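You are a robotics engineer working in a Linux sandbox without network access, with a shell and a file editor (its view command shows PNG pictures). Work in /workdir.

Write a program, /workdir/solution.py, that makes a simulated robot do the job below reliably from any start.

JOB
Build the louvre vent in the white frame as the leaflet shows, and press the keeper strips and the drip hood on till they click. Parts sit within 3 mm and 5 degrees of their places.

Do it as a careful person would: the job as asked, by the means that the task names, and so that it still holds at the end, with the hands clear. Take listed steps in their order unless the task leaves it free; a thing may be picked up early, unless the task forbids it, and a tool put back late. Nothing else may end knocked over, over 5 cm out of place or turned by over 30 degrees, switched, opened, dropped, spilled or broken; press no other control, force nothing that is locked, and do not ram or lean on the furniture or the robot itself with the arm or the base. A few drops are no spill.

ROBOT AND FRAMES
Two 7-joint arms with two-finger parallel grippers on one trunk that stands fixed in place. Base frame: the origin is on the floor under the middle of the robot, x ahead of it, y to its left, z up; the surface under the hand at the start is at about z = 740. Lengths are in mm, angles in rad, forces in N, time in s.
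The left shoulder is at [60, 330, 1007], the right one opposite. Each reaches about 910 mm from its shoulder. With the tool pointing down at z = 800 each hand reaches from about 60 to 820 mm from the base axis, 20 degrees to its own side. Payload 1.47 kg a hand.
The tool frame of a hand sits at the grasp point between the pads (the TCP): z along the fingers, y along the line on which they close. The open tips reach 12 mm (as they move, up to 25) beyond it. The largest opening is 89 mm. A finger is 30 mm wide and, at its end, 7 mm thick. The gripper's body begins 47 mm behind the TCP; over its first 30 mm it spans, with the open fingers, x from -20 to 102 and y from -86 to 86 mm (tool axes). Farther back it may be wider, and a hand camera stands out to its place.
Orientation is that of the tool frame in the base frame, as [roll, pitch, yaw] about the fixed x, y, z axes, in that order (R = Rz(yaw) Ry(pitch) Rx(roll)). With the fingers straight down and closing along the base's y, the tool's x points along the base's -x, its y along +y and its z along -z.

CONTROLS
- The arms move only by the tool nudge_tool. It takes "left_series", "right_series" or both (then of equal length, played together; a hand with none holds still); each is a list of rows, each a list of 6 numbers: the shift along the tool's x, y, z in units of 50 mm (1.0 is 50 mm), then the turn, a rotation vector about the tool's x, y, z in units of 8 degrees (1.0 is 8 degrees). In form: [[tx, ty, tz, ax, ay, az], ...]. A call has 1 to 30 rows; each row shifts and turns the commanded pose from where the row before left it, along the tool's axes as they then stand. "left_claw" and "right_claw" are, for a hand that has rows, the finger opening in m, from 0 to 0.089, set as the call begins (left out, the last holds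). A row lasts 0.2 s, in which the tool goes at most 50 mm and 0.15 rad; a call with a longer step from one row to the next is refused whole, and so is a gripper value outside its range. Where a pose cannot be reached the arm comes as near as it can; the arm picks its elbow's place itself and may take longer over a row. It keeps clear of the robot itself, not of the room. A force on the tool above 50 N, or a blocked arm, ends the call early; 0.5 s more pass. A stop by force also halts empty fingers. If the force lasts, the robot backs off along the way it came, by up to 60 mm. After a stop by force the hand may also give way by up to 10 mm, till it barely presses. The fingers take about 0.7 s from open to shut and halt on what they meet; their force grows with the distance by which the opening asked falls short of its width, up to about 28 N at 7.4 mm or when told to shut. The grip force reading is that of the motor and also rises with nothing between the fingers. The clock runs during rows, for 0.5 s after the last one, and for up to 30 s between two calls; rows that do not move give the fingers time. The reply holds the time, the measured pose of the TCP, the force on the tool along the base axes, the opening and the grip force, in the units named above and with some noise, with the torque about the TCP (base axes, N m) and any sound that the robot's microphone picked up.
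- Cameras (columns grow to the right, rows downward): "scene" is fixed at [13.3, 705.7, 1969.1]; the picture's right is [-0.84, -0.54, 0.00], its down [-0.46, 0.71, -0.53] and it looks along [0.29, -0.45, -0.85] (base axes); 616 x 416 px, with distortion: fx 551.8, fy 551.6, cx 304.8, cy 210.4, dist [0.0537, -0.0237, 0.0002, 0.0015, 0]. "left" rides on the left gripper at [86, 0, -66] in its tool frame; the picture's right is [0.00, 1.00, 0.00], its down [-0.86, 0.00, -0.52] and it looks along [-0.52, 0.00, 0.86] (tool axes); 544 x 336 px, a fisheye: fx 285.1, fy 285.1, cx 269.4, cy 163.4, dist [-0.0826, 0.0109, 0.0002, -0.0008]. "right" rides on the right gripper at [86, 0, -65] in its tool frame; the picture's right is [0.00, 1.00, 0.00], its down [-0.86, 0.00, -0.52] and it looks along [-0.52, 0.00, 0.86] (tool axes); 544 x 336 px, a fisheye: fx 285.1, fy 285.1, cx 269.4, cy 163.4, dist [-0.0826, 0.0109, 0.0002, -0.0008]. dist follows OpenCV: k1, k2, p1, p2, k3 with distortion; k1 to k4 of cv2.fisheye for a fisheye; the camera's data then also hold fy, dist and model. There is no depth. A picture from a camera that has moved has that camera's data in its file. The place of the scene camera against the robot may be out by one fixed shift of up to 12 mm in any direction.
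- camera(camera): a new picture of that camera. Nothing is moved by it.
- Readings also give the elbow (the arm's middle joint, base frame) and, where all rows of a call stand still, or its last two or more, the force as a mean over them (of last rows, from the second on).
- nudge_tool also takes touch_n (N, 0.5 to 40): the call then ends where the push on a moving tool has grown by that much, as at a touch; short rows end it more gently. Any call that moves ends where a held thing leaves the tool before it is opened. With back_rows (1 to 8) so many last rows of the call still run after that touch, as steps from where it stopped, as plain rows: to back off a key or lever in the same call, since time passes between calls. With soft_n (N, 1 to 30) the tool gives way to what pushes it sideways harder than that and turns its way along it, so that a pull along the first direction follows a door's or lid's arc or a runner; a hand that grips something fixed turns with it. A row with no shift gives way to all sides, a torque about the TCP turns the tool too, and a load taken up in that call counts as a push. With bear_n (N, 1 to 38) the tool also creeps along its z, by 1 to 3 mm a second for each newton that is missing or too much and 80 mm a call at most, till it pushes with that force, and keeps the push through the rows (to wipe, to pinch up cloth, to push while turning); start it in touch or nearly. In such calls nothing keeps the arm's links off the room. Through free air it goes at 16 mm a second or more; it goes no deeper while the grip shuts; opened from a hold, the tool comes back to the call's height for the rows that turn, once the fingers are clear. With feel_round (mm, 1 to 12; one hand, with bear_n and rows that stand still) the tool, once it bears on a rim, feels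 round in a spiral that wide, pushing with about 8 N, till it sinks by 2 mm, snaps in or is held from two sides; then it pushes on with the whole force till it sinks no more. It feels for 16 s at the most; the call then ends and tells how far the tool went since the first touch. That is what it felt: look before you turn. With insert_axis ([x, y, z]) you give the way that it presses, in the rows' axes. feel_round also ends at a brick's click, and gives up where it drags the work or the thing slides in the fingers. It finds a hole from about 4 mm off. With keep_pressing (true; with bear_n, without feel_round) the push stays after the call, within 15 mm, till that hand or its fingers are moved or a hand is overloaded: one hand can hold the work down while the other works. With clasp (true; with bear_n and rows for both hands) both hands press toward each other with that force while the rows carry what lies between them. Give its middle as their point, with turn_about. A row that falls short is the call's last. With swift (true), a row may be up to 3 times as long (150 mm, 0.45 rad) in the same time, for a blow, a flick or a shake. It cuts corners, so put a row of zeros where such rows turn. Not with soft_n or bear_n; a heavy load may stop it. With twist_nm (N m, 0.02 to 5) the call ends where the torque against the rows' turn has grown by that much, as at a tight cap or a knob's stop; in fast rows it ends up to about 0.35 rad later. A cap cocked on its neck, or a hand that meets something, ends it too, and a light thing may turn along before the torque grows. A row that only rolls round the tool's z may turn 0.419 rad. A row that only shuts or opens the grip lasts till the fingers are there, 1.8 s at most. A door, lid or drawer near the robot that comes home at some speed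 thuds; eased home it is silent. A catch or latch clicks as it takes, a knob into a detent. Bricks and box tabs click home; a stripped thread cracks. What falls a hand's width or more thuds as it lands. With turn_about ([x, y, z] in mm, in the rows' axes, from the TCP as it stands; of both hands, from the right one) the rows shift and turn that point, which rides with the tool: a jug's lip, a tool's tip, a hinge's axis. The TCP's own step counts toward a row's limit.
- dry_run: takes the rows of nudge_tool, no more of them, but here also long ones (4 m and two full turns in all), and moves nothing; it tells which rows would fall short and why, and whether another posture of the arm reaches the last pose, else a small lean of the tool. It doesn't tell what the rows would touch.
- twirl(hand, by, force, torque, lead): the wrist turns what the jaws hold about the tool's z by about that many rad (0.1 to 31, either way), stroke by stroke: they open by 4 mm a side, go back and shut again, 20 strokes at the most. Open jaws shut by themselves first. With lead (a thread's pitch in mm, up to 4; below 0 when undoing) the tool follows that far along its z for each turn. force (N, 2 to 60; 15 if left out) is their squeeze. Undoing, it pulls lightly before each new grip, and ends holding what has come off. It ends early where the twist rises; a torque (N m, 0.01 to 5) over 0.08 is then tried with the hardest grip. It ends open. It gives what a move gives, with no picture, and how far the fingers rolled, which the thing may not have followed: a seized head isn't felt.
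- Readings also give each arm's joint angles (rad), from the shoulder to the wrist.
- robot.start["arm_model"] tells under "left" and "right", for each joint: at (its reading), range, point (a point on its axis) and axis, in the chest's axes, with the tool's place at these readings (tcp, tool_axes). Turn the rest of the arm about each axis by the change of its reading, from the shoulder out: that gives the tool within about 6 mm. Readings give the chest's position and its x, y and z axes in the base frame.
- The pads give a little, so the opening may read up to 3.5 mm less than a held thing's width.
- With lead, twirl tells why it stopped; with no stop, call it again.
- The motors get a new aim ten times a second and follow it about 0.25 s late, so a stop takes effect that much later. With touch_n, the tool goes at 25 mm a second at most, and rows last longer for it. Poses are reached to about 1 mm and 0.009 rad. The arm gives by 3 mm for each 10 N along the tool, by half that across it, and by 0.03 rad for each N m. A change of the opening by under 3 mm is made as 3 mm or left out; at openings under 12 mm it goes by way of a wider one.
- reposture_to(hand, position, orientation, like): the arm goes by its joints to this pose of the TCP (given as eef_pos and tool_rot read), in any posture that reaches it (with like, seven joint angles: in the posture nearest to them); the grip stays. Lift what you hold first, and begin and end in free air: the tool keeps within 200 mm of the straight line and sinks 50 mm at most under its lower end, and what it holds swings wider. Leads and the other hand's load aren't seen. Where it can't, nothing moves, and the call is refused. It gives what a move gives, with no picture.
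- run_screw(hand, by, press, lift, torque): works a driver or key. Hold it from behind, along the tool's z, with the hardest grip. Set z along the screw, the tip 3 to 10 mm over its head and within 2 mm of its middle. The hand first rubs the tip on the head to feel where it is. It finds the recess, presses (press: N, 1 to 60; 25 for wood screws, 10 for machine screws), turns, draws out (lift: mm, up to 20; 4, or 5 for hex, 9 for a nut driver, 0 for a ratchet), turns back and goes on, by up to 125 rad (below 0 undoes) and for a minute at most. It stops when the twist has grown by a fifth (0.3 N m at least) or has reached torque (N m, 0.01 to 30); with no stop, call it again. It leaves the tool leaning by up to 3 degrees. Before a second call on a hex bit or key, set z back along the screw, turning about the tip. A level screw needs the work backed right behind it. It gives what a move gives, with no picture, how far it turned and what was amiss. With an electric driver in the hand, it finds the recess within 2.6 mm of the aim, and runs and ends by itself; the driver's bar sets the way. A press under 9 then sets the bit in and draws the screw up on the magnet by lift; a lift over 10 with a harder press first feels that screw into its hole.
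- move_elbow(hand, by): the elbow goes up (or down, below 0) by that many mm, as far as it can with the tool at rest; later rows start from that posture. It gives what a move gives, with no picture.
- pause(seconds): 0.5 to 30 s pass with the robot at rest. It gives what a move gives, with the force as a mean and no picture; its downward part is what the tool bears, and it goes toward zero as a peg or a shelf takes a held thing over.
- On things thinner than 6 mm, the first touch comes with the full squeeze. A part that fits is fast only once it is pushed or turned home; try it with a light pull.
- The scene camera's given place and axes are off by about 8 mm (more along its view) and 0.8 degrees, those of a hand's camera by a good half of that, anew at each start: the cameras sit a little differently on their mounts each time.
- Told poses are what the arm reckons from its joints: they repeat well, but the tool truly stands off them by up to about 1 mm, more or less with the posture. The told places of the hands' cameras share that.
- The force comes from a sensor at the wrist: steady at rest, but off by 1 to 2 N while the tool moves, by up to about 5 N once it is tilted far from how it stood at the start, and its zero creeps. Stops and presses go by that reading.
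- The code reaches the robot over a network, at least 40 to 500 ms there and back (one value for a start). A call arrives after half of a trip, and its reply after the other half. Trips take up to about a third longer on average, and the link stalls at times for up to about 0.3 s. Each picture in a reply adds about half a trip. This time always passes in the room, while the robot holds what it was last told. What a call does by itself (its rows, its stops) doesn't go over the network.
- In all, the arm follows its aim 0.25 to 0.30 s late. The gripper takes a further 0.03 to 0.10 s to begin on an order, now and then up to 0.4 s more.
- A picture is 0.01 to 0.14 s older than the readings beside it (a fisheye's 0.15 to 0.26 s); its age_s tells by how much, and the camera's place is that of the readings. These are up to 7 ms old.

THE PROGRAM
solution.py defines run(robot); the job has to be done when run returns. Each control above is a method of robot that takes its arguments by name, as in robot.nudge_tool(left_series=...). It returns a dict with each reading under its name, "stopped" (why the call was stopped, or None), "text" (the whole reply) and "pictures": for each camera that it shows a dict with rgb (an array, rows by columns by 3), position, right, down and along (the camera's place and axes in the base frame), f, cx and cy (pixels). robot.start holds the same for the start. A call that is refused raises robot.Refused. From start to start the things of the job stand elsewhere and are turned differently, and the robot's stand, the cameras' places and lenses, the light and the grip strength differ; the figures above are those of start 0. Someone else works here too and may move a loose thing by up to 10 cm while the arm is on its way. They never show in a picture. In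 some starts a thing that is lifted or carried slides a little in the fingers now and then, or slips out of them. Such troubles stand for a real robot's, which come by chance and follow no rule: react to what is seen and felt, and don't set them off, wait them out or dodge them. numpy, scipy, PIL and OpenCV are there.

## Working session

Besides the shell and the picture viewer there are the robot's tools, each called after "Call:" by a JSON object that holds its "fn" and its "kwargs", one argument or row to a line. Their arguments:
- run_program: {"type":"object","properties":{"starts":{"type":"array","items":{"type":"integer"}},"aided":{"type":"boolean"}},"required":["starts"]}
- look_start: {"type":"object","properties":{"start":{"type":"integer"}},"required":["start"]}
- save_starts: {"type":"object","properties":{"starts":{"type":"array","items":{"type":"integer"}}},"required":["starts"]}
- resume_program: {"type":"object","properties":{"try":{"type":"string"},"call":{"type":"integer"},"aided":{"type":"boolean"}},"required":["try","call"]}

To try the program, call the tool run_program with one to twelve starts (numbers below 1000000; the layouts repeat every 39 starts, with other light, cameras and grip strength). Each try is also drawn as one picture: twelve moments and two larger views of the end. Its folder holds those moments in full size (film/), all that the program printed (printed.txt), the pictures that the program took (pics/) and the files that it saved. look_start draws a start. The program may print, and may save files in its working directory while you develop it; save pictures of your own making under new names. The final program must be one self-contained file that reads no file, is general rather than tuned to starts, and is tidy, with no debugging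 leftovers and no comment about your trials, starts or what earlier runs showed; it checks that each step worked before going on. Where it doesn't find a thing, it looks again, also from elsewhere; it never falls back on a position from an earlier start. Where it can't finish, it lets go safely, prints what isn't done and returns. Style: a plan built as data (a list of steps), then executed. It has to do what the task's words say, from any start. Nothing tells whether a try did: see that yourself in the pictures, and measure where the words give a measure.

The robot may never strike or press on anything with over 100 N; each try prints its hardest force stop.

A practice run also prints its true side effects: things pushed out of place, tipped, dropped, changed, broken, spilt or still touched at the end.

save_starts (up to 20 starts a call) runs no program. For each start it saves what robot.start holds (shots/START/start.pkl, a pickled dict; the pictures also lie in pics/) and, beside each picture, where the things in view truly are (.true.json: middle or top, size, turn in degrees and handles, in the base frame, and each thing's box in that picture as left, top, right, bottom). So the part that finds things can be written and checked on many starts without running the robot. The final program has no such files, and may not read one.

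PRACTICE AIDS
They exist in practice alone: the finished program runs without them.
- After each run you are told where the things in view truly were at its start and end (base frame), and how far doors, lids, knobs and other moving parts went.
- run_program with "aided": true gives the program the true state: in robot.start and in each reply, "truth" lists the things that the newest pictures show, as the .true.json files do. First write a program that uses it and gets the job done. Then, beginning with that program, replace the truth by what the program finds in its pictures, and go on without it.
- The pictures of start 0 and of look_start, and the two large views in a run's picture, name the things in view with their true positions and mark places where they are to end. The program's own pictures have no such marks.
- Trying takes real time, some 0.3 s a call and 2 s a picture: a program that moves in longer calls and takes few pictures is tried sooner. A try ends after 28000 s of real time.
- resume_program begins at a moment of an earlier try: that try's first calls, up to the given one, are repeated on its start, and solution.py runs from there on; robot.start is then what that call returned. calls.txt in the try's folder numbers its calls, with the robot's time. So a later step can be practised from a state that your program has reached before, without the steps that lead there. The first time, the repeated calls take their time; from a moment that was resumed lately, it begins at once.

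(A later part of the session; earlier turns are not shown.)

```bash
cd /workdir; cat src/f_bench.py src/e_plan.py
```

```text
# ---------------------------------------------------------------- getting about and looking

AIR = 105     # hands travel so high over the table
REACH = 1000  # and get at nothing farther ahead than this
LIKELY = 0.45  # the least merit with which a part that is sought from close by counts as found
SURE = 2.0     # the merit of a part that has been in a hand, or seen from all sides
CLEAR = 140    # a hunt whose best find has less merit goes on from elsewhere


def obstacle(shape):
    return Kind('obstacle', shape, shape, '', 0, [])


def block(*limits):
    return obstacle(Shape([box(*limits)], 20))


RACKS = {SLAT: block(-62, 62, -15, 15, 0, SLAT_RACK_HEIGHT), COMB: block(-58, 58, -20, 20, 0, 16)}
TABLE_TOP, ARM_BASE = block(-2, 900, -900, 900, -40, 0), block(-75, 75, -75, 75, -300, 60)


class Bench:
    """The two hands and what they know of the table."""

    def __init__(self, robot):
        readings = dict(robot.start)
        self.hands = [Hand(robot, side, readings) for side in ('right', 'left')]
        self.table, self.frame, self.top = TABLE_HEIGHT, None, None
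        self.fixed, self.loose, self.racks = [], [], {}
        self.bases = [Thing(ARM_BASE, shift(*hand.shoulder)) for hand in self.hands]

    def things(self, but=None):
        return [thing for thing in self.fixed + self.loose if thing is not but]

    def obstacles(self, but):
        return [*self.things(but), *self.racks.values(), *self.bases]

    @staticmethod
    def bodies(gap, load, tool):
        return [(hand_shape(round(gap)), tool)] + ([(load.kind.hull, tool @ load.pose)] if load else [])

    def height(self, gap, load, tool):
        """How far the lowest point of a hand and its load is over the table."""
        return min(moved(pose, shape.points)[:, 2].min() for shape, pose in self.bodies(gap, load, tool)) - self.table

    def on_table(self, pose):
        return shift(*pose[:2, 3], self.table) @ turn('z', heading(pose))

    def raised(self, gap, load, tool):
        return shift(z=max(0, AIR - self.height(gap, load, tool))) @ tool

    def is_free(self, hand, postures):
        """Whether arm, hand and load stay in free air in all of these postures."""
        tall = self.fixed + [Thing(obstacle(shape), pose) for other in self.hands if other is not hand and other.load
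                             for shape, pose in self.bodies(other.gap, other.load, other.pose)]
        for tool, elbow, wrist in zip(*hand.chain(postures)):
            links = np.vstack([np.linspace(elbow, wrist, 5), np.linspace(wrist, (tool @ shift(z=-150))[:3, 3], 3)])
            if self.height(hand.gap, hand.load, tool) < AIR - 22 or links[:, 2].min() < self.table + 140:
                return False
            if any(thing.distance(links).min() < 70 for thing in tall):
                return False
            if any(clearance(*body, tall) < 10 for body in self.bodies(hand.gap, hand.load, tool)):
                return False
        return True

    def routes(self, hand, end):
        """Yields the straight swing, then detours that pass higher and nearer to the shoulder."""
        yield [end]
        middle = (hand.joints + end) / 2
        for tool in hand.chain(np.array([middle, hand.joints, end]))[0]:
            inward = unit((hand.shoulder - tool[:3, 3]) * [1, 1, 0])
            for up, back in ((60, 0), (60, 80), (140, 80), (140, 170), (220, 220)):
                options = hand.postures(shift(*inward * back) @ shift(z=up) @ self.raised(hand.gap, hand.load, tool))
                if len(options):
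                    yield [options[norm(options - middle, axis=1).argmin()], end]
        yield [hand.rest, end]

    def free_routes(self, hand, end):
        for route in self.routes(hand, end):
            if self.is_free(hand, np.vstack([np.linspace(a, b, 16)[1:] for a, b in zip([hand.joints, *route], route)])):
                yield route

    def swing_to(self, hand, postures, opening=None):
        """Lifts the hand into free air, sets its opening, and swings it to the first posture that it can get to."""
        lifted = self.raised(hand.gap, hand.load, hand.aim)
        if lifted[2, 3] > hand.aim[2, 3] + 5:
            hand.move(lifted, stride=25)
        if opening is not None and abs(hand.gap - opening) > 1:
            hand.grip(opening)
        for joints in postures:
            for route in itertools.islice(self.free_routes(hand, joints), 2):
                with contextlib.suppress(hand.robot.Refused):
                    for posture in route:
                        hand.swing(posture)
                    return
        raise Trouble(f'the {hand.side} hand finds no free way')

    def park(self, but=None):
        for hand in self.hands:
            if hand is not but and abs(hand.joints - hand.rest).max() > 0.2:
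                self.swing_to(hand, [hand.rest])

    def travel(self, hand, tools, opening=None):
        """Takes the hand to the first pose, ready for the others; the other hand makes room."""
        self.park(but=hand)
        self.swing_to(hand, hand.ranked_postures(tools, hand.joints), opening)

    def viewpoints(self, hand, point, distance, tilts):
        """Yields strain and tool pose for the ways in which the hand's camera can look at a point."""
        for azimuth, tilt in itertools.product(range(-180, 180, 30), tilts):
            back = (turn('z', azimuth) @ turn('y', -tilt))[:3, 2]
            tool = camera_at(point + distance * back, azimuth, tilt + 6)
            strain = hand.effort(tool)
            if strain < 6 and self.height(WIDE_OPEN, None, tool) > AIR \
                    and clearance(hand_shape(WIDE_OPEN), tool, self.fixed) > 35:
                yield strain + norm(difference(hand.aim, tool)[3:]) / 300, tool

    def look(self, point, count=1, distance=280, tilts=(5, 20, 35), hands=None):
        """Pictures of a point from up to so many sides, taken by the hand that gets there more easily."""
        choices = {hand: [] for hand in hands or self.hands}
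        for distance, tilts in ((distance, tilts), (distance + 80, (35, 50)), (distance + 180, (50, 60))):
            for hand in choices if max(map(len, choices.values())) < count else ():
                choices[hand] += self.viewpoints(hand, point, distance, tilts)
        hand, views = max(choices.items(), key=lambda choice: sum(1 / (1 + strain) for strain, _ in choice[1]))
        chosen = []
        while views and len(chosen) < count:
            scores = [min([norm(difference(tool, other)[3:]) for other in chosen], default=0) / 20 - strain
                      for strain, tool in views]
            chosen.append(views.pop(np.argmax(scores))[1])
        return self.pictures(hand, sorted(chosen, key=heading))

    def pictures(self, hand, tools):
        shots = []
        for tool in tools:
            with contextlib.suppress(Trouble):
                self.travel(hand, [tool], WIDE_OPEN)
                shots.append(hand.shoot())
        return shots

    def sweep(self, x):
        """Pictures of the whole table from higher up than anything on it."""
        views = ((400, -15, 15), (140, 0, 15), (140, 0, 42), (300, -15, 42))
        return [shot for hand in self.hands for shot in self.pictures(
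            hand, [camera_at((x, y * hand.outward, 1150), azimuth * hand.outward, tilt) for y, azimuth, tilt in views])]

    def find_frame(self):
        """Finds the frame and calibrates both arms and their cameras on it, keeping off whatever stands behind it."""
        shots = []
        for x, least_support in ((430, 0.8), (500, 0.77), (360, 0.72)):
            shots += self.sweep(x)
            for frame in search(FRAME, 1, shots, (300, 850, -350, 400), self.table, [])[:1]:
                self.fixed = [frame, Thing(LEAFLET, frame.pose @ shift(140) @ turn('z', -90))]
                for hand in self.hands:
                    shots += self.look(frame.pose[:3, 3] + [0, 0, 30], 6, 290, (5, 20, 35, 50), [hand])
                pose = calibrate(self.hands, shots, FRAME.shape, frame.pose, least_support)
                if pose is not None:
                    frame.pose, self.frame, self.table = pose, frame, pose[2, 3]
                    return shots
        raise Trouble('the frame is not to be found')

    def scan(self, count=1, distance=330):
        """Pictures of the table all round the frame."""
        spots = ((-40, -300), (250, -300), (250, 0), (250, 300), (-40, 280), (-130, 0))
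        return [shot for x, y in spots for shot in self.look(self.frame.pose[:3, 3] + [x, y, 0], count, distance)]

    def table_area(self):
        return np.array([(self.top.pose[0, 3], REACH), (-640, 700)])

    def is_over_table(self, point, margin=0):
        low, high = self.table_area().T
        return ((point[:2] > low + margin) & (point[:2] < high - margin)).all()

    def seek(self, kind, count, shots, area, others):
        """Parts that stand upright in the area, the surest first. They may overhang the table's edge."""
        found = search(kind, count, shots, area.ravel() - [70, 0, 0, 0], self.table, others)
        return [part for part in found if self.is_over_table(part.middle())]

    def survey(self):
        """Finds the frame, the leaflet, the table's edge and the parts."""
        shots = self.find_frame()
        behind = (self.frame.pose[0, 3], 1080, -640, 700)
        for leaflet in search(LEAFLET, 1, shots, behind, self.table, [self.frame])[:1]:
            self.fixed = [self.frame, leaflet]
        shots += self.scan()
        self.top = Thing(TABLE_TOP, table_edge(shots, self.frame.pose))
        for kind, count in NEEDED.items():
            self.loose += self.seek(kind, count, shots, self.table_area(), self.things())[:count]
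        for part in self.loose:
            self.note_rack(part)

    def note_rack(self, part):
        """A slat or comb that has not been touched yet and stands a little over the table stands in a rack."""
        if part.home is None:
            self.racks.pop(part, None)
            if part.kind in RACKS and part in self.loose and not part.astray and part.pose[2, 3] > self.table + 2:
                self.racks[part] = Thing(RACKS[part.kind], self.on_table(part.pose))

    def confirm(self, part, shots):
        """Corrects the part's pose from close by; tells whether it is there at all.

        Unless the part has been moved, its heading is better known from the many earlier pictures.
        """
        shape, others, trials = part.kind.shape, self.things(part), []
        for across, angle in ((0, 0), (5, 0), (-5, 0), (10, 0), (-10, 0), (0, 6), (0, -6)):
            rough = fit_on_plane(shots, shape, part.pose @ slide((0, across, 0, angle)), others, (5, 3, 1.5))[0]
            trials.append(fit_on_plane(shots, shape, slid_along(shots, shape, rough, others), others, (2, 1, 0.7)))
        new_pose, new_fit = max(trials, key=lambda trial: trial[1].support)
        pose, fit = fit_on_plane(shots, shape, part.pose, others, (2, 1.5, 1, 1), (3, 3, 1, 0.005))
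        if new_fit.support > fit.support + (0 if norm(difference(pose, new_pose)) > 3 else 0.15):
            pose, fit = new_pose, new_fit
        if fit.support > 0.52:
            part.pose = pose
            self.note_rack(part)
        return fit.support > 0.52

    def hunt(self, kind, shots, area, others):
        """The poses, however it lies, that a part may have within the area; the likeliest first."""
        guesses = self.seek(kind, 1, shots, area, others)[:2]
        finds = Hunt(kind, shots, self.table, others, self.racks.values()).finds(area.ravel(), guesses) if shots else []
        return [find for find in finds + guesses if self.is_over_table(find.middle())]

    def hunt_near(self, part, point):
        """Looks from all sides at a point and hunts for the part round it; its neighbours may have been pushed."""
        limits = self.table_area()
        spot = np.r_[np.clip(point[:2], *(limits + [20, -20]).T), self.table]
        shots = self.look(spot, 5)
        for other in self.loose:
            if other is not part and not other.astray and other.kind is not SLAT and other.distance(spot) < 90:
                self.confirm(other, shots)
        area = np.clip(spot[:2, None] + [-230, 230], limits[:, :1], limits[:, 1:])
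        return self.hunt(part.kind, shots, area, self.things(part))

    def find_again(self, part):
        """Looks for a part round the place where it was last seen; tells whether it is found."""
        found = []
        for offset in ((0, 0, 0), (100, 0, 0), (-100, 0, 0)):
            if all(find.merit < CLEAR for find in found):
                found += self.hunt_near(part, part.middle() + part.pose[:3, :3] @ offset)
        best = max(found, key=lambda find: find.merit, default=None)
        if best is not None and best.merit > LIKELY:
            part.pose, part.merit, part.astray = best.pose, min(best.merit, SURE), best.astray
        else:
            self.loose.remove(part)
        self.note_rack(part)
        return part in self.loose


# ---------------------------------------------------------------- grasps and the plan

@functools.cache
def hand_shape(gap):
    return Shape(hand_prisms(gap), 6)


def clearance(shape, pose, things):
    """How near a shape at this pose comes to the nearest of the things, up to 60 mm."""
    points, back, least = moved(pose, shape.points), inv(pose), 60.0
    for thing in things:
        local, hull = moved(inv(thing.pose), points), thing.kind.hull
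        near = ((local > hull.low - least) & (local < hull.high + least)).all(1)
        if near.any():
            least = min(least, hull.distance(local[near]).min(), shape.distance(moved(back, thing.outline())).min())
    return least


@dataclass(eq=False)
class Grasp:
    tool: np.ndarray      # in the part's axes
    width: float
    opening: float
    closing: float
    cost: float
    upset: np.ndarray     # how the closing fingers turn the part

    def taking(self, part):
        """The part's pose once the fingers have closed on it."""
        return part.pose @ self.upset


def pinches(width, opening, top, tips, offsets, pitches, yaws=(0, 180), closing=0):
    """Grasps across a part, with the lowest corner of the fingers at one of the heights in tips.

    Offsets shift the pinched patch from the part's middle and pitches lean the hand, both toward its camera.
    The first of each series is the one preferred.
    """
    for tip, offset, pitch, yaw in itertools.product(tips, offsets, pitches, yaws):
        tool = shift(z=tip + 15 * abs(math.sin(math.radians(pitch)))) @ turn('y', -pitch) @ shift(z=tip_reach(width))
        pad = moved(tool, np.mgrid[-14.5:15, 0:1, 0.5:40].reshape(3, -1).T - [0, 0, tip_reach(width)])
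        middle = pad[pad[:, 2] < top, 0].mean()
        cost = 0.3 * abs(tip - tips[0]) + 0.08 * abs(offset) + 0.06 * abs(pitch - pitches[0])
        yield Grasp(turn('z', yaw) @ shift(-offset - middle) @ tool @ DOWN, width, opening, closing, cost, np.eye(4))


def upsetting(grasps, axis, angles, cost, height=0):
    """Grasps that come at a far part askew, and so turn it about an axis at this height."""
    return [replace(grasp, upset=turn_about(axis, angle, (0, 0, height)), cost=grasp.cost + cost + abs(angle) / 10)
            for grasp in grasps for angle in angles]


def makeshifts(part):
    """Yields series of grasps from above, the firmest first, for a part in a tight place or rolled by any angle."""
    roll = math.degrees(math.atan2(part.pose[2, 1], part.pose[2, 2]))
    square, end = 90 * round(roll / 90), part.kind.hull.high[0] - 16
    depths = (14, 9, 5) if part.kind is HOOD and square == 0 else (14, 9, 5, 1.5)
    for angle in (square, roll) if abs(roll - square) > 8 else (square,):
        _, y, z = moved(turn('x', angle), part.kind.hull.points).T
        width, top = np.ptp(y), min(z[y < y.min() + 1].max(), z[y > y.max() - 1].max())
        level = turn('x', -angle) @ shift(y=y.min() + width / 2)
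        places = itertools.product((1, 0.7, 0.4, 0, -1), (0, -15, 15, -30, -45), (0, 180)) if width < 70 else ()
        for share, lean, yaw in places:
            yield [replace(grasp, tool=level @ grasp.tool, cost=grasp.cost + (20 + 2 * abs(lean)) / depth + 8 / play)
                   for depth, play in itertools.product(depths, (8, 4.5))
                   for grasp in pinches(width, max(12, round(width + play)), top,
                                        (top - depth,), (share * end,), (lean,), (yaw,))]


GRASPS = {
    SCREEN: [*pinches(3.5, 20, 17, (5.7,), (0,), (0, -15, 15, -30), (90, 270))],
    COMB: [*pinches(12, 24, COMB_HEIGHT, (29,), (0, 27, -27, 54), (0, -15, 15, -30, -45)),
           *upsetting(pinches(12, 28, COMB_HEIGHT, (29,), (0, 27), (0, -15, -30)), 'x', (8, -8, 12, -12), 10, 38)],
    SLAT: [*pinches(3, 12, 38, (19, 24), (0, 20, -20), (0, -15, 15, -30))],
    KEEPER: [*pinches(19, 27, 12.4, (3, 6.5), (0, 25, -25, 50, -50), (0, -15, 15, -30, -45))],
    HOOD: [*pinches(24.8, 32, 6, (-15, -11), (45, -45, 54, -54), (0, -15, 15, -30, -45))],
}
# The hood's sloping lip holds only by its very edge, so on the table it can just be slid; it is lifted by an overhang.
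SLIDING = [*pinches(24.8, 34, 3, (1,), (0,), (0, -15, -30, -45), closing=15)]
TURNING = upsetting(pinches(20, 52, 8, (1,), (0,), (-45,), closing=12), 'z', (25, -25, 40, -40), 0)
FINGER_TIPS = [*pinches(0, 0, 1.2, (0,), (0,), (0, -15, 15, -30, 30, -45))]

AS_IT_IS = (np.eye(4),)
EITHER_END = (np.eye(4), turn('z', 180))
LEANING = tuple(turn_about('x', angle, (0, -7.5, 11)) for angle in (0, 4, 8, 12))


@dataclass
class Step:
    task: str
    kind: Kind
    seat: np.ndarray      # where the part belongs, in the frame's axes
    way: tuple            # heights over the seat: start of the way in, places to feel that it runs free, end
    slack: float          # so far short of the end it may be let go
    top: np.ndarray       # where the finger tips feel for the seated part, in its axes
    variants: tuple = AS_IT_IS  # turns of the part on its way in that do as well
    push: float = 0       # with so many N a part that clicks is pushed while it is still held
    presses: tuple = ()   # places along a part that clicks at which the finger tips press it home
    firmness: float = 0   # and with so many N
    sweep: np.ndarray = None  # the line along which the finger tips meet a raised end of a slat


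def slot(k):
    """The seat of the slat in slot k, counted from the red block."""
    mouth = shift(FIRST_SLOT + k * SLOT_PITCH, 0, FLOOR + COMB_HEIGHT)
    return mouth @ turn('y', -SLOT_LEAN) @ turn('z', 90) @ shift(z=-44)


SIDES = (('left', 1), ('right', -1))
UPRIGHT = turn('x', SLOT_LEAN)
PLAN = [
    Step('lay the insect screen into the frame', SCREEN, shift(z=FLOOR), (56, 42, 0), 10,
         shift(z=17) @ turn('z', 90), EITHER_END),
    *[Step(f'stand a comb along the {side} wall', COMB, shift(0, s * (COMB_SEAT - 0.7), FLOOR), (56, 42, 22, 0), 3.5,
           shift(2, 0, COMB_HEIGHT)) for side, s in SIDES],
    *[Step(f'slide slat {SLOT_COUNT - k} into its slots', SLAT, slot(k), (56, 5), 20,
           shift(z=38), EITHER_END, sweep=shift(0, -4, 49)) for k in range(SLOT_COUNT - 1, 0, -1)],
    Step('start the last slat in its slots by the near wall and let it slide home', SLAT, slot(0), (56, 25.5), 8,
         shift(0, -1.5, 38) @ UPRIGHT @ shift(y=3), EITHER_END, sweep=shift(z=47) @ UPRIGHT @ shift(y=2.5)),
    *[Step(f'press a keeper strip onto the {side} comb', KEEPER, shift(0, s * COMB_SEAT, 56.7), (18, 0), 11,
           shift(z=12.4), EITHER_END, push=22, presses=(0, 70, -70), firmness=32) for side, s in SIDES],
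    Step('press the drip hood onto the far wall', HOOD, shift(116.1, 0, 48) @ turn('z', -90), (22, 3), 6.5,
         shift(0, -7.5, 14.7) @ turn('z', 90), LEANING, presses=(0, 45, -45), firmness=38),
]
NEEDED = {kind: sum(step.kind is kind for step in PLAN) for kind in (SCREEN, COMB, KEEPER, HOOD, SLAT)}
```

```bash
cd /workdir; cat src/c_find.py src/c_find2.py; cat dev/dropin.py dev/dbg.py lg.sh
```

```text
# ---------------------------------------------------------------- the things of the job

def ramp(value, none, full):
    return np.clip((value - none) / (full - none), 0, 1)


def blueness(rgb):
    return (rgb[..., 2] - rgb[..., 0]) / (rgb.mean(-1) + 0.1)


COLOURS = {  # from 0 to 1, of colours that are given as multiples of the table's
    'red': lambda rgb: ramp(rgb[..., 0] / (rgb[..., 1] + 0.05), 1.3, 1.8),
    'white': lambda rgb: ramp(rgb.mean(-1), 1.0, 1.25),
    'paper': lambda rgb: ramp(blueness(rgb), 0.0, 0.06) * ramp(rgb.mean(-1), 0.7, 0.9),
    'black': lambda rgb: ramp(rgb[..., 0], 0.8, 0.5) * ramp(blueness(rgb), -0.2, 0),
    'bluish': lambda rgb: ramp(rgb[..., 2] - rgb[..., 0], -0.05, 0.1) * ramp(rgb[..., 0], 1.0, 0.8),
    'blue': lambda rgb: ramp(blueness(rgb), 0.02, 0.2) * ramp(rgb[..., 2], 0.35, 0.65),
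}


@dataclass(eq=False)
class Kind:
    name: str
    shape: Shape          # what its edges look like
    hull: Shape           # what it hides and is in the way of
    colour: str
    level: float          # the height of the face by which it is found
    patches: list         # rectangles (x0, x1, y0, y1) that have the colour, seen from above
    feet: tuple = (0,)    # heights at which it may stand, on the table or in a rack
    symmetric: bool = True

    @property
    def bare(self):
        """What its edges look like out of its rack."""
        return self.hull if self is SLAT else self.shape


def bar(length, width, height, edges_above=-math.inf):
    return Shape([box(-length / 2, length / 2, -width / 2, width / 2, 0, height)], 4, edges_above)


FRAME = Kind('frame', frame_shape(), frame_shape(), 'red', 34.7, [(-127, -114, -55, 55)], symmetric=False)
LEAFLET = Kind('leaflet', Shape([prism([(0, 0), (0.2, 0), (142.2, 265), (142, 265)], 0, -210, 210)], 10),
               Shape([prism([(-8, 0), (290, 0), (150, 272), (132, 272)], 0, -220, 220)], 12),
               'paper', 0, [(-205, 205, 3, 12)], symmetric=False)
SCREEN = Kind('screen', screen_shape(), Shape([box(-106, 106, -78, 78, 0, 5), box(-1.5, 1.5, -20, 20, 5, 17)]),
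              'blue', 5, [(-103, 103, 71, 75), (-103, 103, -75, -71), (-2, 2, -70, 70)])
COMB = Kind('comb', comb_shape(), bar(213, 12, COMB_HEIGHT), 'black', COMB_HEIGHT, [(-104, 104, -4, 4)], (0, 4), False)
SLAT = Kind('slat', bar(188, 3, 38, 17), bar(188, 3, 38), 'bluish', 38, [(-92, 92, 0, 0)], (5,))
KEEPER = Kind('keeper strip', keeper_shape(), bar(212, 19, 12.4), 'white', 12.4, [(-104, 104, -7, 7)])
HOOD = Kind('drip hood', hood_shape(), hood_shape(), 'blue', 14.7, [(-71, 71, -10, 7)], symmetric=False)


@dataclass(eq=False)
class Thing:
    kind: Kind
    pose: np.ndarray
    merit: float = 0.0
    astray: bool = False     # it has fallen or gone, and may lie any way
    slipped: bool = False    # it has left the fingers, and they have not felt for it in its seat yet
    home: np.ndarray = None  # where it was last taken from while it stood upright
    misses: tuple = ()       # places at which a hand has reached for it in vain since it fell

    def distance(self, points):
        return self.kind.hull.distance(moved(inv(self.pose), points))

    def outline(self):
        return moved(self.pose, self.kind.hull.points)

    def middle(self):
        return moved(self.pose, (self.kind.hull.low + self.kind.hull.high) / 2)


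def overhead_view(shots, grid, table):
    """At each point of a level grid: the mean colour, in multiples of the table's, and the mean edge.

    An edge is a complex number: its strength, up to 1, at twice the angle of its normal.
    """
    colours, edges, weights = 0, 0, 1e-6
    for shot in shots:
        pixels, sight = shot.project(grid), shot.camera[:3, 3] - grid
        weight = shot.shows(pixels) * (300 * sight[..., 2] / (sight ** 2).sum(-1)) ** 3
        colour = sample(shot.rgb, pixels) / table_colour(shot, table)
        tone = np.log(colour + 0.15)
        slope = (cv2.Sobel(tone, -1, 1, 0) + 1j * cv2.Sobel(tone, -1, 0, 1)) ** 2
        colours = colours + weight[..., None] * colour
        edges = edges + weight * slope.sum(-1) / (abs(slope).sum(-1) + 0.15)
        weights = weights + weight
    return colours / weights[..., None], edges / weights


def likely_poses(kind, shots, area, table, others, grain=2.0):
    """Yields scores and poses, best first, at which the kind's top face shows its colour and its edges."""
    x0, x1, y0, y1 = area
    grid = np.stack(np.meshgrid(np.arange(x0, x1, grain), np.arange(y0, y1, grain), [table]), -1)[:, :, 0]
    colours, edges = overhead_view(shots, grid + [0, 0, kind.level + np.mean(kind.feet)], table)
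    colours = COLOURS[kind.colour](colours)
    for thing in others:
        local, hull = moved(inv(thing.pose), grid)[..., :2], thing.kind.hull
        colours[((local > hull.low[:2]) & (local < hull.high[:2])).all(-1)] = 0
    level = (abs(kind.shape.points[:, 2] - kind.level) < 0.5) & (abs(kind.shape.tangents[:, 2]) < 0.01)
    rim, tangents = kind.shape.points[level], kind.shape.tangents[level]
    face = np.array([(x, y, 0) for x0, x1, y0, y1 in kind.patches
                     for x in np.linspace(x0, x1, 9) for y in np.linspace(y0, y1, 5)])
    margin = int(2 * norm(rim, axis=1).max() / grain) + 4
    colours, edges = np.pad(colours, margin), np.pad(edges, margin)
    best, angles = np.zeros(colours.shape), np.zeros(colours.shape)
    coloured = np.flatnonzero(colours > 0.25)
    for angle in np.arange(0, 180 if kind.symmetric else 360, 2.0):
        turned = turn('z', angle)
        to_face, to_rim = [(moved(turned, points) / grain).round().astype(int) @ [1, colours.shape[1], 0]
                           for points in (face, rim)]
        cells = coloured - to_face[len(face) // 2]
        cells = cells[colours.take(cells[:, None] + to_face[::6]).mean(1) > 0.35]
        normals = -(moved(turned, tangents) @ [1, 1j, 0]) ** 2
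        score = (edges.take(cells[:, None] + to_rim) @ normals.conj()).real / len(rim)
        score *= colours.take(cells[:, None] + to_face).mean(1)
        better = score > best.flat[cells]
        best.flat[cells[better]], angles.flat[cells[better]] = score[better], angle
    best, angles = best[margin:-margin, margin:-margin], angles[margin:-margin, margin:-margin]
    while best.max() > 0.1:
        peak = np.unravel_index(best.argmax(), best.shape)
        pose = shift(*grid[peak]) @ turn('z', angles[peak])
        yield best[peak], pose
        best[(abs(moved(inv(pose), grid)[..., :2]) < kind.shape.high[:2] * [1, 0.5] + 8).all(-1)] = 0


def table_edge(shots, frame):
    """The frame's pose, drawn back to the long edge before it at which the table's colour ends."""
    steps = np.arange(-400, -130, 1.5)
    grid = moved(frame, np.stack(np.meshgrid(steps, np.arange(-400, 400, 1.5), [0]), -1)[:, :, 0])
    colours, edges = overhead_view(shots, grid, frame[2, 3])
    bare = ramp(norm(colours - 1, axis=2), 0.5, 0.2)
    strength = (edges.real[:, :-6] * bare[:, 6:]).mean(0)
    return frame @ shift(steps[np.convolve(strength, (1, 2, 3, 2, 1), 'same').argmax()])


def best_shots(shots, point, count=6):
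    """The pictures that show the point largest."""
    showing = [shot for shot in shots if shot.shows(shot.project(point + np.eye(3) * 40)).any()]
    return sorted(showing, key=lambda shot: norm(shot.camera[:3, 3] - point))[:count]


def search(kind, count, shots, area, table, others):
    """Up to so many things of a kind within the area, the surest first, that stand clear of the others."""
    found, flips, asides = [], (0, 180) if kind in (COMB, HOOD) else (0,), (0, 2.5, -2.5) if kind is SLAT else (0,)
    for score, seed in itertools.islice(likely_poses(kind, shots, area, table, others), 2 * count + 3 if shots else 0):
        near = best_shots(shots, seed[:3, 3])
        trials = [fit_on_plane(near, kind.shape, seed @ shift(0, aside, foot) @ turn('z', flip), others)
                  for foot in kind.feet for flip in flips for aside in asides]
        pose, fit = max(trials, key=lambda trial: trial[1].support)
        pose, fit = fit_on_plane(near, kind.shape, slid_along(near, kind.shape, pose, others), others, (1.5, 1, 0.7))
        found.append(Thing(kind, pose, math.sqrt(score) * fit.support * min(1, fit.count / 60)))
    kept = []
    for thing in sorted(found, key=lambda thing: -thing.merit):
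        if all((other.distance(thing.outline()) < -0.5).mean() < 0.03 for other in [*others, *kept]):
            kept.append(thing)
    return kept


# ---------------------------------------------------------------- parts that have fallen and may lie any way

SECTIONS = {  # where the long edges of a part are, as (y, z) in its axes
    SCREEN: [(-78, 5), (78, 5), (-68, 5), (68, 5)],
    COMB: [(-6, 0), (6, 0), (-6, COMB_HEIGHT), (6, COMB_HEIGHT)],
    SLAT: [(0, 0), (0, 38)],
    KEEPER: [(-9.5, 0), (9.5, 0), (-9.5, 12.4), (9.5, 12.4)],
    HOOD: [(-12.5, 0), (-12.5, 14.7), (-2.5, 14.7), (12.3, 2.6)],
}
TOPPLED = {  # how it comes to rest if not upright: its roll, and its height over the table
    SCREEN: [],
    COMB: [(90, 0), (-90, 0)],
    SLAT: [(90, 0), (90, SLAT_RACK_HEIGHT)],
    KEEPER: [(90, 0), (180, 0)],
    HOOD: [(90, 0), (180, 0), (-140, 0)],
}
FREELY, RESTING = (10, 10, 10, 15, 5, 5), (10, 10, 0.01, 0.01, 0.01, 5)


def fit_in_space(shots, part, blockers, widths, spread, axes=None):
    """Refines a part's pose by shifts and turns in the axes, or else in level ones along its length; gives the fit."""
    start = part.pose
    if axes is None:
        axes = shift(*part.middle()) @ turn('z', heading(start))

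    def posed(values):
        return axes @ motion(values) @ inv(axes) @ start

    fit = fit_edges(shots, part.kind.bare, lambda values, shot: inv(shot.camera) @ posed(values),
                    spread, widths, blockers)
    part.pose = posed(fit.values)
    return fit


def straight_edges(shot, focal=285):
    """The rays, in the base axes, to both ends of each long straight edge in a picture."""
    rays = np.stack(np.meshgrid(np.arange(-400, 400), np.arange(-240, 240), [focal]), -1)[:, :, 0]
    grey = sample(shot.rgb.mean(-1), shot.pixels(rays)).astype(np.uint8)
    ends = np.insert(cv2.createLineSegmentDetector().detect(grey)[0].reshape(-1, 2, 2), 2, 0, axis=2) + rays[0, 0]
    in_sight = shot.shows(shot.pixels(np.linspace(ends[:, 0], ends[:, 1], 12))).mean(0) > 0.3
    return ends[in_sight & (norm(ends[:, 0] - ends[:, 1], axis=1) > 40)] @ shot.camera[:3, :3].T


class Hunt:
    """Finds a part by long edges that belong to no known thing and that several pictures agree on."""

    def __init__(self, kind, shots, table, others, racks):
        self.kind, self.table, self.others, self.blockers = kind, table, others, [*others, *racks]
        ground = np.median([table_colour(shot, table) for shot in shots], 0)
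        self.shots = [self.masked(shot, ground) for shot in shots]

    def masked(self, shot, ground):
        """A copy of the picture with the known edges covered, and with a map of where it has a part's tint."""
        colours, shot = shot.rgb / ground, copy.copy(shot)
        shot.tint = np.maximum(ramp(blueness(colours), 0.02, 0.1), COLOURS[self.kind.colour](colours))
        shot.clear = shot.clear.copy()
        for thing in self.others:
            shape = thing.kind.shape
            index = visible_edges(shot, shape, inv(shot.camera) @ thing.pose, ())[0]
            dashes = shape.points[index, None] + shape.tangents[index, None] * [[-0.6], [0.6]] * shape.spacing
            dashes = shot.project(moved(thing.pose, dashes)).round().astype(np.int32)
            cv2.polylines(shot.clear, list(dashes), False, 0, 2)
        return shot

    def mean_over(self, points, measure):
        """For each row of points: the mean of measure(shot, pixels) over the pictures that show them."""
        total, seen = 0, points.shape[1] / 2
        for shot in self.shots:
            pixels = shot.project(points)
            shown = shot.shows(pixels)
            total, seen = total + (measure(shot, pixels) * shown).sum(1), seen + shown.sum(1)
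        return total / seen

    def edge_evidence(self, lines):
        """From 0 to 1: how clearly a part's edge shows along each of the lines, which are given by their ends."""
        def contrast(shot, pixels):
            normals = unit(np.gradient(pixels, axis=1))[..., ::-1] * [-1, 1]
            before, after = sample(shot.rgb, pixels - normals), sample(shot.rgb, pixels + normals)
            tint = np.maximum(sample(shot.tint, pixels - 2 * normals), sample(shot.tint, pixels + 2 * normals))
            return tint * np.minimum(10 * norm(after - before, axis=2) / (norm(after + before, axis=2) + 60), 1)

        return self.mean_over(np.linspace(lines[:, 0], lines[:, 1], 10, axis=1), contrast)

    def bulk_evidence(self, poses):
        """From 0 to 1: how far the bulk of the part, at each of the poses, shows its tint."""
        section = np.array(SECTIONS[self.kind])
        core = np.array([(x, *corner) for x in np.linspace(-0.8, 0.8, 5) * self.kind.hull.high[0]
                         for corner in 0.65 * section + 0.35 * section.mean(0)])
        points = np.array([moved(pose, core) for pose in poses])
        return self.mean_over(points, lambda shot, pixels: sample(shot.tint, pixels))

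    def lines(self, area):
        """Yields the ends of edges that lie over the area, the clearest first."""
        lines, rays = [np.zeros((0, 2, 3))], {shot: straight_edges(shot) for shot in self.shots}
        for a, b in itertools.permutations(self.shots, 2):
            planes, eye = unit(np.cross(rays[b][:, 0], rays[b][:, 1])), a.camera[:3, 3]
            ends = eye + rays[a][:, :, None] * (planes @ (b.camera[:3, 3] - eye) / (rays[a] @ planes.T))[..., None]
            lines.append(ends.swapaxes(1, 2).reshape(-1, 2, 3))
        lines, limits = np.vstack(lines), np.r_[area, self.table - 3, self.table + 100]
        lines = lines[((lines > limits[::2]) & (lines < limits[1::2])).all((1, 2))]
        rise, length = abs(lines[:, 1, 2] - lines[:, 0, 2]), norm(lines[:, 1] - lines[:, 0], axis=1)
        lines = lines[(rise < 0.55 * length) & (length > 50) & (length < 2 * self.kind.hull.high[0] + 8)][:30000]
        if len(lines):
            lines = lines[np.argsort(-self.edge_evidence(lines) * norm(lines[:, 1] - lines[:, 0], axis=1) ** 0.3)]
        while len(lines):
            yield lines[0]
            lines = lines[norm(np.cross(lines - lines[0, 0], unit(lines[0, 1] - lines[0, 0])), axis=2).max(1) > 4]

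    def poses_along(self, line):
        """Yields scores and poses at which one long edge of the part lies on the line and the others show best."""
        (x, y, z), half = unit(line[1] - line[0]), norm(line[1] - line[0]) / 2
        axes = shift(*line.mean(0)) @ turn('z', math.degrees(math.atan2(y, x))) @ turn('y', -math.degrees(math.asin(z)))
        rolls = np.linspace(-1, 1, 121) * {SCREEN: 30, SLAT: 100}.get(self.kind, 180)
        edges = np.array([[(-half, *corner), (half, *corner)] for corner in SECTIONS[self.kind]])
        for corner, flip in itertools.product(SECTIONS[self.kind], (0,) if self.kind.symmetric else (0, 180)):
            poses = [axes @ turn('x', roll) @ turn('z', flip) @ inv(shift(0, *corner)) for roll in rolls]
            lines = np.array([moved(pose, edges) for pose in poses])
            scores = self.edge_evidence(lines.reshape(-1, 2, 3)).reshape(len(rolls), -1).mean(1)
            scores *= self.bulk_evidence(poses) * (lines[..., 2].min((1, 2)) > self.table - 4)
            yield scores.max(), poses[scores.argmax()]

    def resting_poses(self, part):
        """Yields the poses in which the part could rest about where it is."""
        lies = [(0, foot) for foot in self.kind.feet] + TOPPLED[self.kind]
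        for (roll, foot), flip in itertools.product(lies, (0, 180)):
            turned = Thing(self.kind, turn('z', heading(part.pose) + flip) @ turn('x', roll))
            lift = self.table + foot - turned.outline()[:, 2].min()
            yield shift(*(part.middle() - turned.middle())[:2], lift) @ turned.pose

    def refined(self, pose, spread):
        """The part fitted from this pose on; its merit is about the number of edge points that speak for it."""
        part = Thing(self.kind, pose, astray=True)
        fit_in_space(self.shots, part, self.blockers, (3, 1.5), spread)
        part.pose = slid_along(self.shots, self.kind.bare, part.pose, self.blockers, 80)
        fit = fit_in_space(self.shots, part, self.blockers, (2, 1, 0.7), spread)
        part.merit = fit.count * (fit.support - 0.4) * self.bulk_evidence([part.pose])[0]
        if self.kind is KEEPER and part.pose[2, 2] < -0.9:
            part.merit *= 0.72  # the inner edges of its flanges are easily seen where there are none
        sunk = [(other.kind.shape.distance(moved(inv(other.pose), part.outline())) < -1.5).mean()
                for other in self.others]
        depth = self.table - part.outline()[:, 2].min()
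        part.pose = shift(z=max(0, depth)) @ part.pose
        if fit.support < 0.55 or depth > 4 or max(sunk) > 0.03:
            part.merit = 0
        if spread is RESTING:
            part.merit, part.astray = 1.2 * part.merit, pose[2, 2] < 0.99
        return part

    def finds(self, area, guesses):
        """The part in the poses that are likely within the area, the best first; guesses are also worth a try."""
        guesses = [guess.pose for guess in guesses]
        seeds = [seed for line in itertools.islice(self.lines(area), 20) for seed in self.poses_along(line)]
        poses = [pose for _, pose in sorted(seeds, key=lambda seed: -seed[0])[:24]]
        found = sorted([self.refined(pose, FREELY) for pose in poses + guesses], key=lambda part: -part.merit)
        poses = [pose for part in found[:2] for pose in self.resting_poses(part)]
        found += [self.refined(pose, RESTING) for pose in poses + guesses]
        return sorted([part for part in found if part.merit > 50], key=lambda part: -part.merit)

# ---- deliberate drops just over the seat
_build_in = Builder.build_in
DROPIN = {}
def build_in(b, step, variant):
    if 'rng' not in DROPIN:
        r = DROPIN['rng'] = np.random.default_rng(int(b.frame.pose[0, 3] * 1000) + 5)
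        DROPIN['todo'] = {int(r.choice([0, 9])), 3, int(r.integers(4, 7)), int(r.integers(7, 9))}
    i = [k for k, s in enumerate(PLAN) if s is step][0]
    if i not in DROPIN['todo']: return _build_in(b, step, variant)
    DROPIN['todo'].remove(i); r = DROPIN['rng']
    part, hand, grasp = b.in_hand
    way = b.way_in(step, variant)
    b.travel(hand, b.course(grasp, part.kind, way))
    h = r.choice([-20, -8, -4, 0, 4]) if part.kind is SLAT else r.choice([-15, 0])
    hand.move(way[0] @ shift(z=8) @ inv(hand.load.pose), stride=10, still=2)
    b.descend(hand, hand.correct(way[0] @ shift(z=h) @ inv(hand.load.pose)), 4)
    hand.grip(25); log('DROP', part.kind.name, 'h', h)
    hand.move(way[0] @ shift(z=20) @ inv(hand.load.pose), stride=10)
    raise Trouble('dropped')
Builder.build_in = build_in
wrap(Builder, 'is_near_seat', lambda r, b, part, step: log(' near seat?', r, part.middle() - Thing(part.kind, b.frame.pose @ step.seat).middle()))


# ---- debugging suffix
import pickle, time, traceback
np.set_printoptions(precision=2, suppress=True, linewidth=200)
LOG = open('log.txt', 'w', buffering=1); REC = []; CTX = {'tag': '', 'n': 0, 'b': None}
def log(*a): print('%3d' % CTX['n'], *a, file=LOG)
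def wrap(owner, name, after=None, before=None):
    raw = owner.__dict__[name] if isinstance(owner, type) else owner[name]
    static = isinstance(raw, staticmethod); f = raw.__func__ if static else raw
    def g(*a, **k):
        old = CTX['tag']; CTX['tag'] = name if name not in ('call', 'shoot', 'feel', 'move', 'swing_to') else old
        if before: before(*a, **k)
        t = time.process_time()
        try: r = f(*a, **k)
        except Trouble as e:
            if not getattr(e, 'seen', 0): log('   TROUBLE in', name, e); e.seen = 1
            raise
        finally: CTX['tag'] = old
        CTX['dt'] = time.process_time() - t
        if after: after(r, *a, **k)
        return r
    if isinstance(owner, type): setattr(owner, name, staticmethod(g) if static else g)
    else: owner[name] = g
def P(p): return '(%.1f %.1f %.1f|%.1f)' % (*p[:3, 3], heading(p))
def _call(r, h, control, **k):
    CTX['n'] += 1
    if h.reading('grip_force') > 10: CTX['gap'] = h.gap
    for l in h.readings['text'].split('\n'):
        if 'heard' in l: log('   ', l, 'F', h.reading('ft_force'))
    if r and "row's line" not in r: log('    STOP', r)
wrap(Hand, 'call', _call)
def _shoot(s, h):
    CTX['n'] += 1; b = CTX['b']
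    REC.append(dict(joints=h.joints, leverage=s.leverage, side=h.side, tool=s.tool, gap=h.gap, mount=h.mount, cal=h.calibrated, tag=CTX['tag'], n=CTX['n'],
                    pic=dict(rgb=s.rgb.astype(np.uint8), f=s.focal[0], fy=s.focal[1], cx=s.centre[0], cy=s.centre[1], dist=list(s.lens[3::-1])),
                    load=h.load and (h.load.kind.name, h.load.pose), fixed=[(t.kind.name, t.pose) for t in b.fixed], loose=[(t.kind.name, t.pose) for t in b.loose], focus=CTX.get('focus')))
wrap(Hand, 'shoot', _shoot)
_fit = fit_edges
def fit_edges(*a, **k):
    r = _fit(*a, **k); CTX['fits'] = (CTX.get('fits', []) + [r])[-16:]; return r
def focus(part): CTX['focus'] = (part.kind.name, part.pose)
wrap(Builder, '__init__', lambda r, b, robot: CTX.update(b=b))
wrap(globals(), 'calibrate', lambda r, *a: log('calibrate', r is not None and P(r), 'sup', np.array([f.support for f in CTX['fits'][-7:]]), *[h.offsets for h in a[0]], '%.0fs' % CTX['dt']))
wrap(globals(), 'search', lambda r, kind, n, shots, *a: log('search', kind.name, len(shots), '%.1fs' % CTX['dt'], ' '.join('%.2f%s' % (t.merit, P(t.pose)) for t in r[:n + 1])))
wrap(Builder, 'attempt', None, lambda b, step: log('==', step.task, 't', b.hands[0].readings['time_s']))
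def G(g):
    z = g.tool[:3, 2]; return 'grasp(%.0f %.0f %.0f|lean %.0f %.0f|yaw %.0f)' % (*g.tool[:3, 3], math.degrees(math.asin(-z[0])), math.degrees(math.asin(-z[1])), heading(g.tool))
wrap(Builder, 'plan_carry', lambda c, b, part, step: log(' plan', P(part.pose), None) if c is None else log(' plan', P(part.pose), c.hand.side, G(c.grasp), 'w%.0f' % c.grasp.width, 'HANDOVER ' + G(c.onward.grasp) if c.onward else ' > '.join(map(P, c.track)) if c.track else 'lean %.0f' % math.degrees(math.acos(min(1, c.variant[2, 2]))), '%.1fs' % CTX['dt']))
wrap(Builder, 'look_over', None, lambda b, part, c: focus(part))
wrap(Bench, 'confirm', lambda r, b, part, s: log(' confirm', part.kind.name, r, difference(CTX['was'], part.pose)[[0, 1, 2, 5]], 'sup', np.array([f.support for f in CTX['fits'][-14::2]]), '%.2f' % CTX['fits'][-1].support, CTX['fits'][-1].count), lambda b, part, s: CTX.update(was=part.pose))
wrap(Builder, 'pick_up', lambda r, b, part, h, g: log(' picked gap', h.gap, 'grip', h.reading('grip_force')))
wrap(Builder, 'measure', lambda r, h: log(' measure load', difference(inv(CTX['b'].in_hand[2].tool), h.load.pose), 'sup', np.array([f.support for f in CTX['fits'][-3:]]), 'gap', h.gap))
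def _feel(r, h):
    CTX['feels'] = (CTX.get('feels', []) + [r])[-8:]
    if CTX['tag'] == 'lead_in':
        if CTX.get('free') is None: CTX['free'] = r; return
        ax = CTX['way'][0][:3, :3]; d = (r - CTX['free']) @ ax
        log('   at', difference(CTX['way'][-1], h.pose @ h.load.pose)[:3], 'F', d[0], 'M', d[1].round())
wrap(Hand, 'feel', _feel)
wrap(Builder, 'lead_in', lambda r, b, h, way, step: log(' lead_in ->', r, difference(way[-1], h.pose @ h.load.pose)[:3], 'F', h.reading('ft_force')), lambda b, h, way, step: CTX.update(free=None, way=way))
wrap(Builder, 'descend')
_move = Hand.move
def move(h, *a, **k):
    r = _move(h, *a, **k)
    if CTX['tag'] == 'bear': CTX['bear'].append(h.reading('ft_force').round().astype(int).tolist())
    return r
Hand.move = move
wrap(Hand, 'bear', lambda r, h, p, f: log('   bear', p, len(CTX['bear']), CTX['bear'][-4:]), lambda *a: CTX.update(bear=[]))
wrap(Builder, 'slide', lambda r, b, part, h, g, t: log(' slid to', P(part.pose), 'gap', CTX.get('gap')))
wrap(globals(), 'table_edge', lambda r, shots, f: log('edge', difference(f, r)[0]))
wrap(Builder, 'stroke', lambda r, b, part, s, e, f=0: log('  stroke', f, 'N short %.1f' % r, difference(part.pose, e)[:3]))
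for _n in ('set_down', 'let_go', 'build_in', 'approach', 'close_on'): wrap(Builder, _n)
def T(part): return '%s %s tilt %.0f pitch %.0f' % (part.kind.name, part.middle().round(1), math.degrees(math.acos(np.clip(part.pose[2, 2], -1, 1))), math.degrees(math.asin(part.pose[2, 0])))
def truths(b, part):
    nm = {'screen': 'insect screen', 'comb': 'black slat comb', 'slat': 'louvre slat', 'keeper strip': 'white keeper strip', 'drip hood': 'drip hood'}[part.kind.name]
    u = sorted([u for u in b.hands[0].readings.get('truth') or [] if u['name'] == nm], key=lambda u: norm(part.middle() - u['centre']))
    return ' true %s tilt %s' % (u[0]['centre'], u[0].get('tilt')) if u else ''
wrap(Bench, 'find_again', lambda r, b, part: log(' find_again', r, T(part), 'astray', part.astray, 'merit %.2f' % part.merit, truths(b, part)), lambda b, part: focus(part))
wrap(Hunt, 'finds', lambda r, h, *a: log('  hunt %.0fs' % CTX['dt'], [round(t.merit) for t in r[:6]]))
wrap(Builder, 'sight_load', lambda r, b, g, t, take: log(' sight_load', difference(g.pose @ g.load.pose, r), 'sup', np.array([f.support for f in CTX['fits'][-2:]]), truths(b, Thing(g.load.kind, r)), T(Thing(g.load.kind, r))), lambda b, g, t, take: focus(Thing(g.load.kind, g.pose @ g.load.pose)))
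wrap(Builder, 'hand_over', lambda r, b, m, t, take: log(' handed over gap', t.gap, 'load', difference(inv(take.tool), t.load.pose)))
wrap(Builder, 'release', None, lambda b, h, g: CTX['tag'] == 'release' and all(x.load for x in b.hands) and log('   both hold: F', *[x.reading('ft_force') for x in b.hands], 'M', *[x.reading('torque') for x in b.hands], 'gaps', *[x.gap for x in b.hands]))
_routes = Bench.routes
def routes(self, hand, end):
    for i, r in enumerate(_routes(self, hand, end)):
        CTX['detour'] = i; CTX['tries'] = CTX.get('tries', 0) + 1
        yield r
Bench.routes = routes
wrap(Bench, 'swing_to', lambda r, b, h, p, o=None: CTX['tries'] > 2 and log('    route', CTX['tries'], 'detour', CTX['detour'], h.joints), lambda b, h, p, o=None: CTX.update(tries=0))
_swing = Hand.swing
def swing(self, joints):
    try: _swing(self, joints)
    except self.robot.Refused as e: log('    REFUSED', self.side, self.joints, '->', joints, e); raise
    if abs(self.joints - joints).max() > 0.1: log('    other posture', joints, self.joints)
Hand.swing = swing
_run = run
def run(robot):
    t = time.time()
    try: _run(robot)
    except Exception: traceback.print_exc(file=LOG); raise
    finally:
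        log('end: cpu %.0f wall %.0f' % (time.process_time(), time.time() - t)); pickle.dump(REC, open('rec.pkl', 'wb'))
#!/bin/bash
# lg.sh run [pattern to drop]
cut -c1-230 $(ls -d /workdir/runs/$1*)/log.txt | grep -v "${2:-   at \|search}"
```

```bash
cd /workdir; ls runs | tail -12; ./lg.sh 069_start13 | tail -45
```

```text
068_start27
068_start31
068_start36
068_start8
069_start10
069_start13
069_start16
069_start23
069_start27
069_start31
069_start36
069_start8
1345    bear [  0   0 -22] 5 [[-2, 0, 11], [-4, 1, 14], [-4, 2, 18], [-1, -1, 0]]
1345  lead_in -> 9.924341280712218 [ 0.65 -0.03  6.78] F [-0.6 -0.7 -0.2]
1362    bear [  0   0 -22] 7 [[-3, 3, 16], [-3, 2, 17], [-4, 2, 19], [-1, 1, -1]]
1362  lead_in -> 79.99990843978594 [0.16 0.22 6.38] F [-0.6  1.1 -0.8]
1364    TROUBLE in build_in the keeper strip does not go in
1371 == press a keeper strip onto the left comb t 2329.7
1388  confirm keeper strip True [-0.02  0.06  0.    0.  ] sup [0.9  0.9  0.9  0.77 0.46 0.9  0.9 ] 0.90 833
1388   hunt 6s [444, 444, 444, 444, 444, 382]
1388  find_again True keeper strip [682.6 139.  745.9] tilt 0 pitch -0 astray False merit 2.00  true [682.0, 139.0, 746.0] tilt 0
1388  plan (682.6 139.0 739.7|99.1) left grasp(0 0 28|lean -0 -0|yaw 180) w19 lean 0 1.1s
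1391  confirm keeper strip True [0.02 0.5  0.   0.  ] sup [0.91 0.46 0.91 0.46 0.39 0.91 0.42] 0.90 173
1399  picked gap 18.7 grip 28.0
1407  lead_in -> 79.98477898493374 [-0.46 -0.51 10.86] F [-0.6  0.6 -0.2]
1422    bear [  0   0 -22] 6 [[-4, 2, 15], [-1, 1, 15], [-3, 2, 18], [0, 1, -1]]
1422  lead_in -> 149.96956941489424 [-0.41 -0.1   6.77] F [-0.2  1.  -0.9]
1438    bear [  0   0 -22] 8 [[-4, 2, 18], [-1, 0, 18], [-3, 1, 19], [-1, 0, 0]]
1438  lead_in -> 90.01502644961138 [ 0.73 -0.71  6.67] F [-0.7  0.2  0.4]
1452    bear [  0   0 -22] 6 [[-4, 4, 16], [-1, 1, 15], [-3, 3, 20], [-1, 1, 0]]
1452  lead_in -> -139.9847103147732 [ 0.15 -0.16  6.77] F [-0.8  0.8 -0.4]
1468    bear [  0   0 -22] 8 [[-2, 0, 16], [-1, 1, 17], [-2, 2, 19], [-1, 0, -1]]
1468  lead_in -> -179.96953507981397 [-0.16 -0.26  7.87] F [-0.7 -0.1 -0.8]
1484    bear [  0   0 -22] 8 [[-2, 1, 17], [0, 1, 18], [0, 1, 20], [-1, 1, 0]]
1484  lead_in -> -249.89380769036563 [-0.81 -0.42  7.97] F [-0.8  0.8  0.3]
1486    TROUBLE in build_in the keeper strip does not go in
1491 == press a keeper strip onto the left comb t 2513.2
1508  confirm keeper strip True [-0.14 -0.11  0.   -0.  ] sup [0.87 0.87 0.87 0.36 0.3  0.87 0.87] 0.87 831
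1508   hunt 7s [409, 409, 409, 409, 409, 351]
1508  find_again True keeper strip [682.4 138.6 745.9] tilt 0 pitch 0 astray False merit 2.00  true [683.0, 139.0, 746.0] tilt 0
1508  plan (682.4 138.6 739.7|-80.9) left grasp(0 0 28|lean 0 -0|yaw -0) w19 lean 0 1.1s
1511  confirm keeper strip True [-0.96 -0.64 -0.    0.  ] sup [0.79 0.79 0.45 0.46 0.44 0.79 0.79] 0.92 173
1519  picked gap 19.0 grip 28.3
1537    bear [  0   0 -22] 9 [[-2, 2, 17], [-1, 2, 18], [-1, 1, 19], [0, 1, -1]]
1537  lead_in -> -90.01502644961138 [0.28 0.01 8.76] F [-0.3  0.9 -0.9]
1551    bear [  0   0 -22] 6 [[-3, 3, 16], [-1, 2, 17], [-1, 3, 19], [1, 0, 2]]
1551  lead_in -> -79.95452007522933 [-1.96  0.74  2.77] F [0.6 0.3 2.5]
1565    bear [  0   0 -22] 6 [[-2, 3, 17], [-1, 3, 18], [-1, 3, 19], [1, 1, 3]]
1565  lead_in -> -50.07559004912724 [-1.06  0.5   2.97] F [0.9 0.6 2.6]
1577    bear [  0   0 -22] 5 [[-3, 2, 14], [-2, 2, 17], [-2, 2, 19], [0, 0, 3]]
1577  lead_in -> -109.89396792074022 [-1.23  0.76  2.97] F [ 0.2 -0.1  3. ]
1592    bear [  0   0 -22] 7 [[-1, 2, 17], [-1, 2, 18], [-1, 1, 19], [0, 1, 0]]
1592  lead_in -> 109.99987410470567 [0.12 0.5  5.97] F [-0.1  0.9  0. ]
1607    bear [  0   0 -22] 7 [[-1, 2, 17], [-1, 1, 18], [-1, 1, 19], [0, -1, 1]]
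1607  lead_in -> -270.0753382585386 [0.28 0.66 3.37] F [-0.1 -0.6  0.6]
1609    TROUBLE in build_in the keeper strip does not go in
1616 end: cpu 206 wall 1430
```

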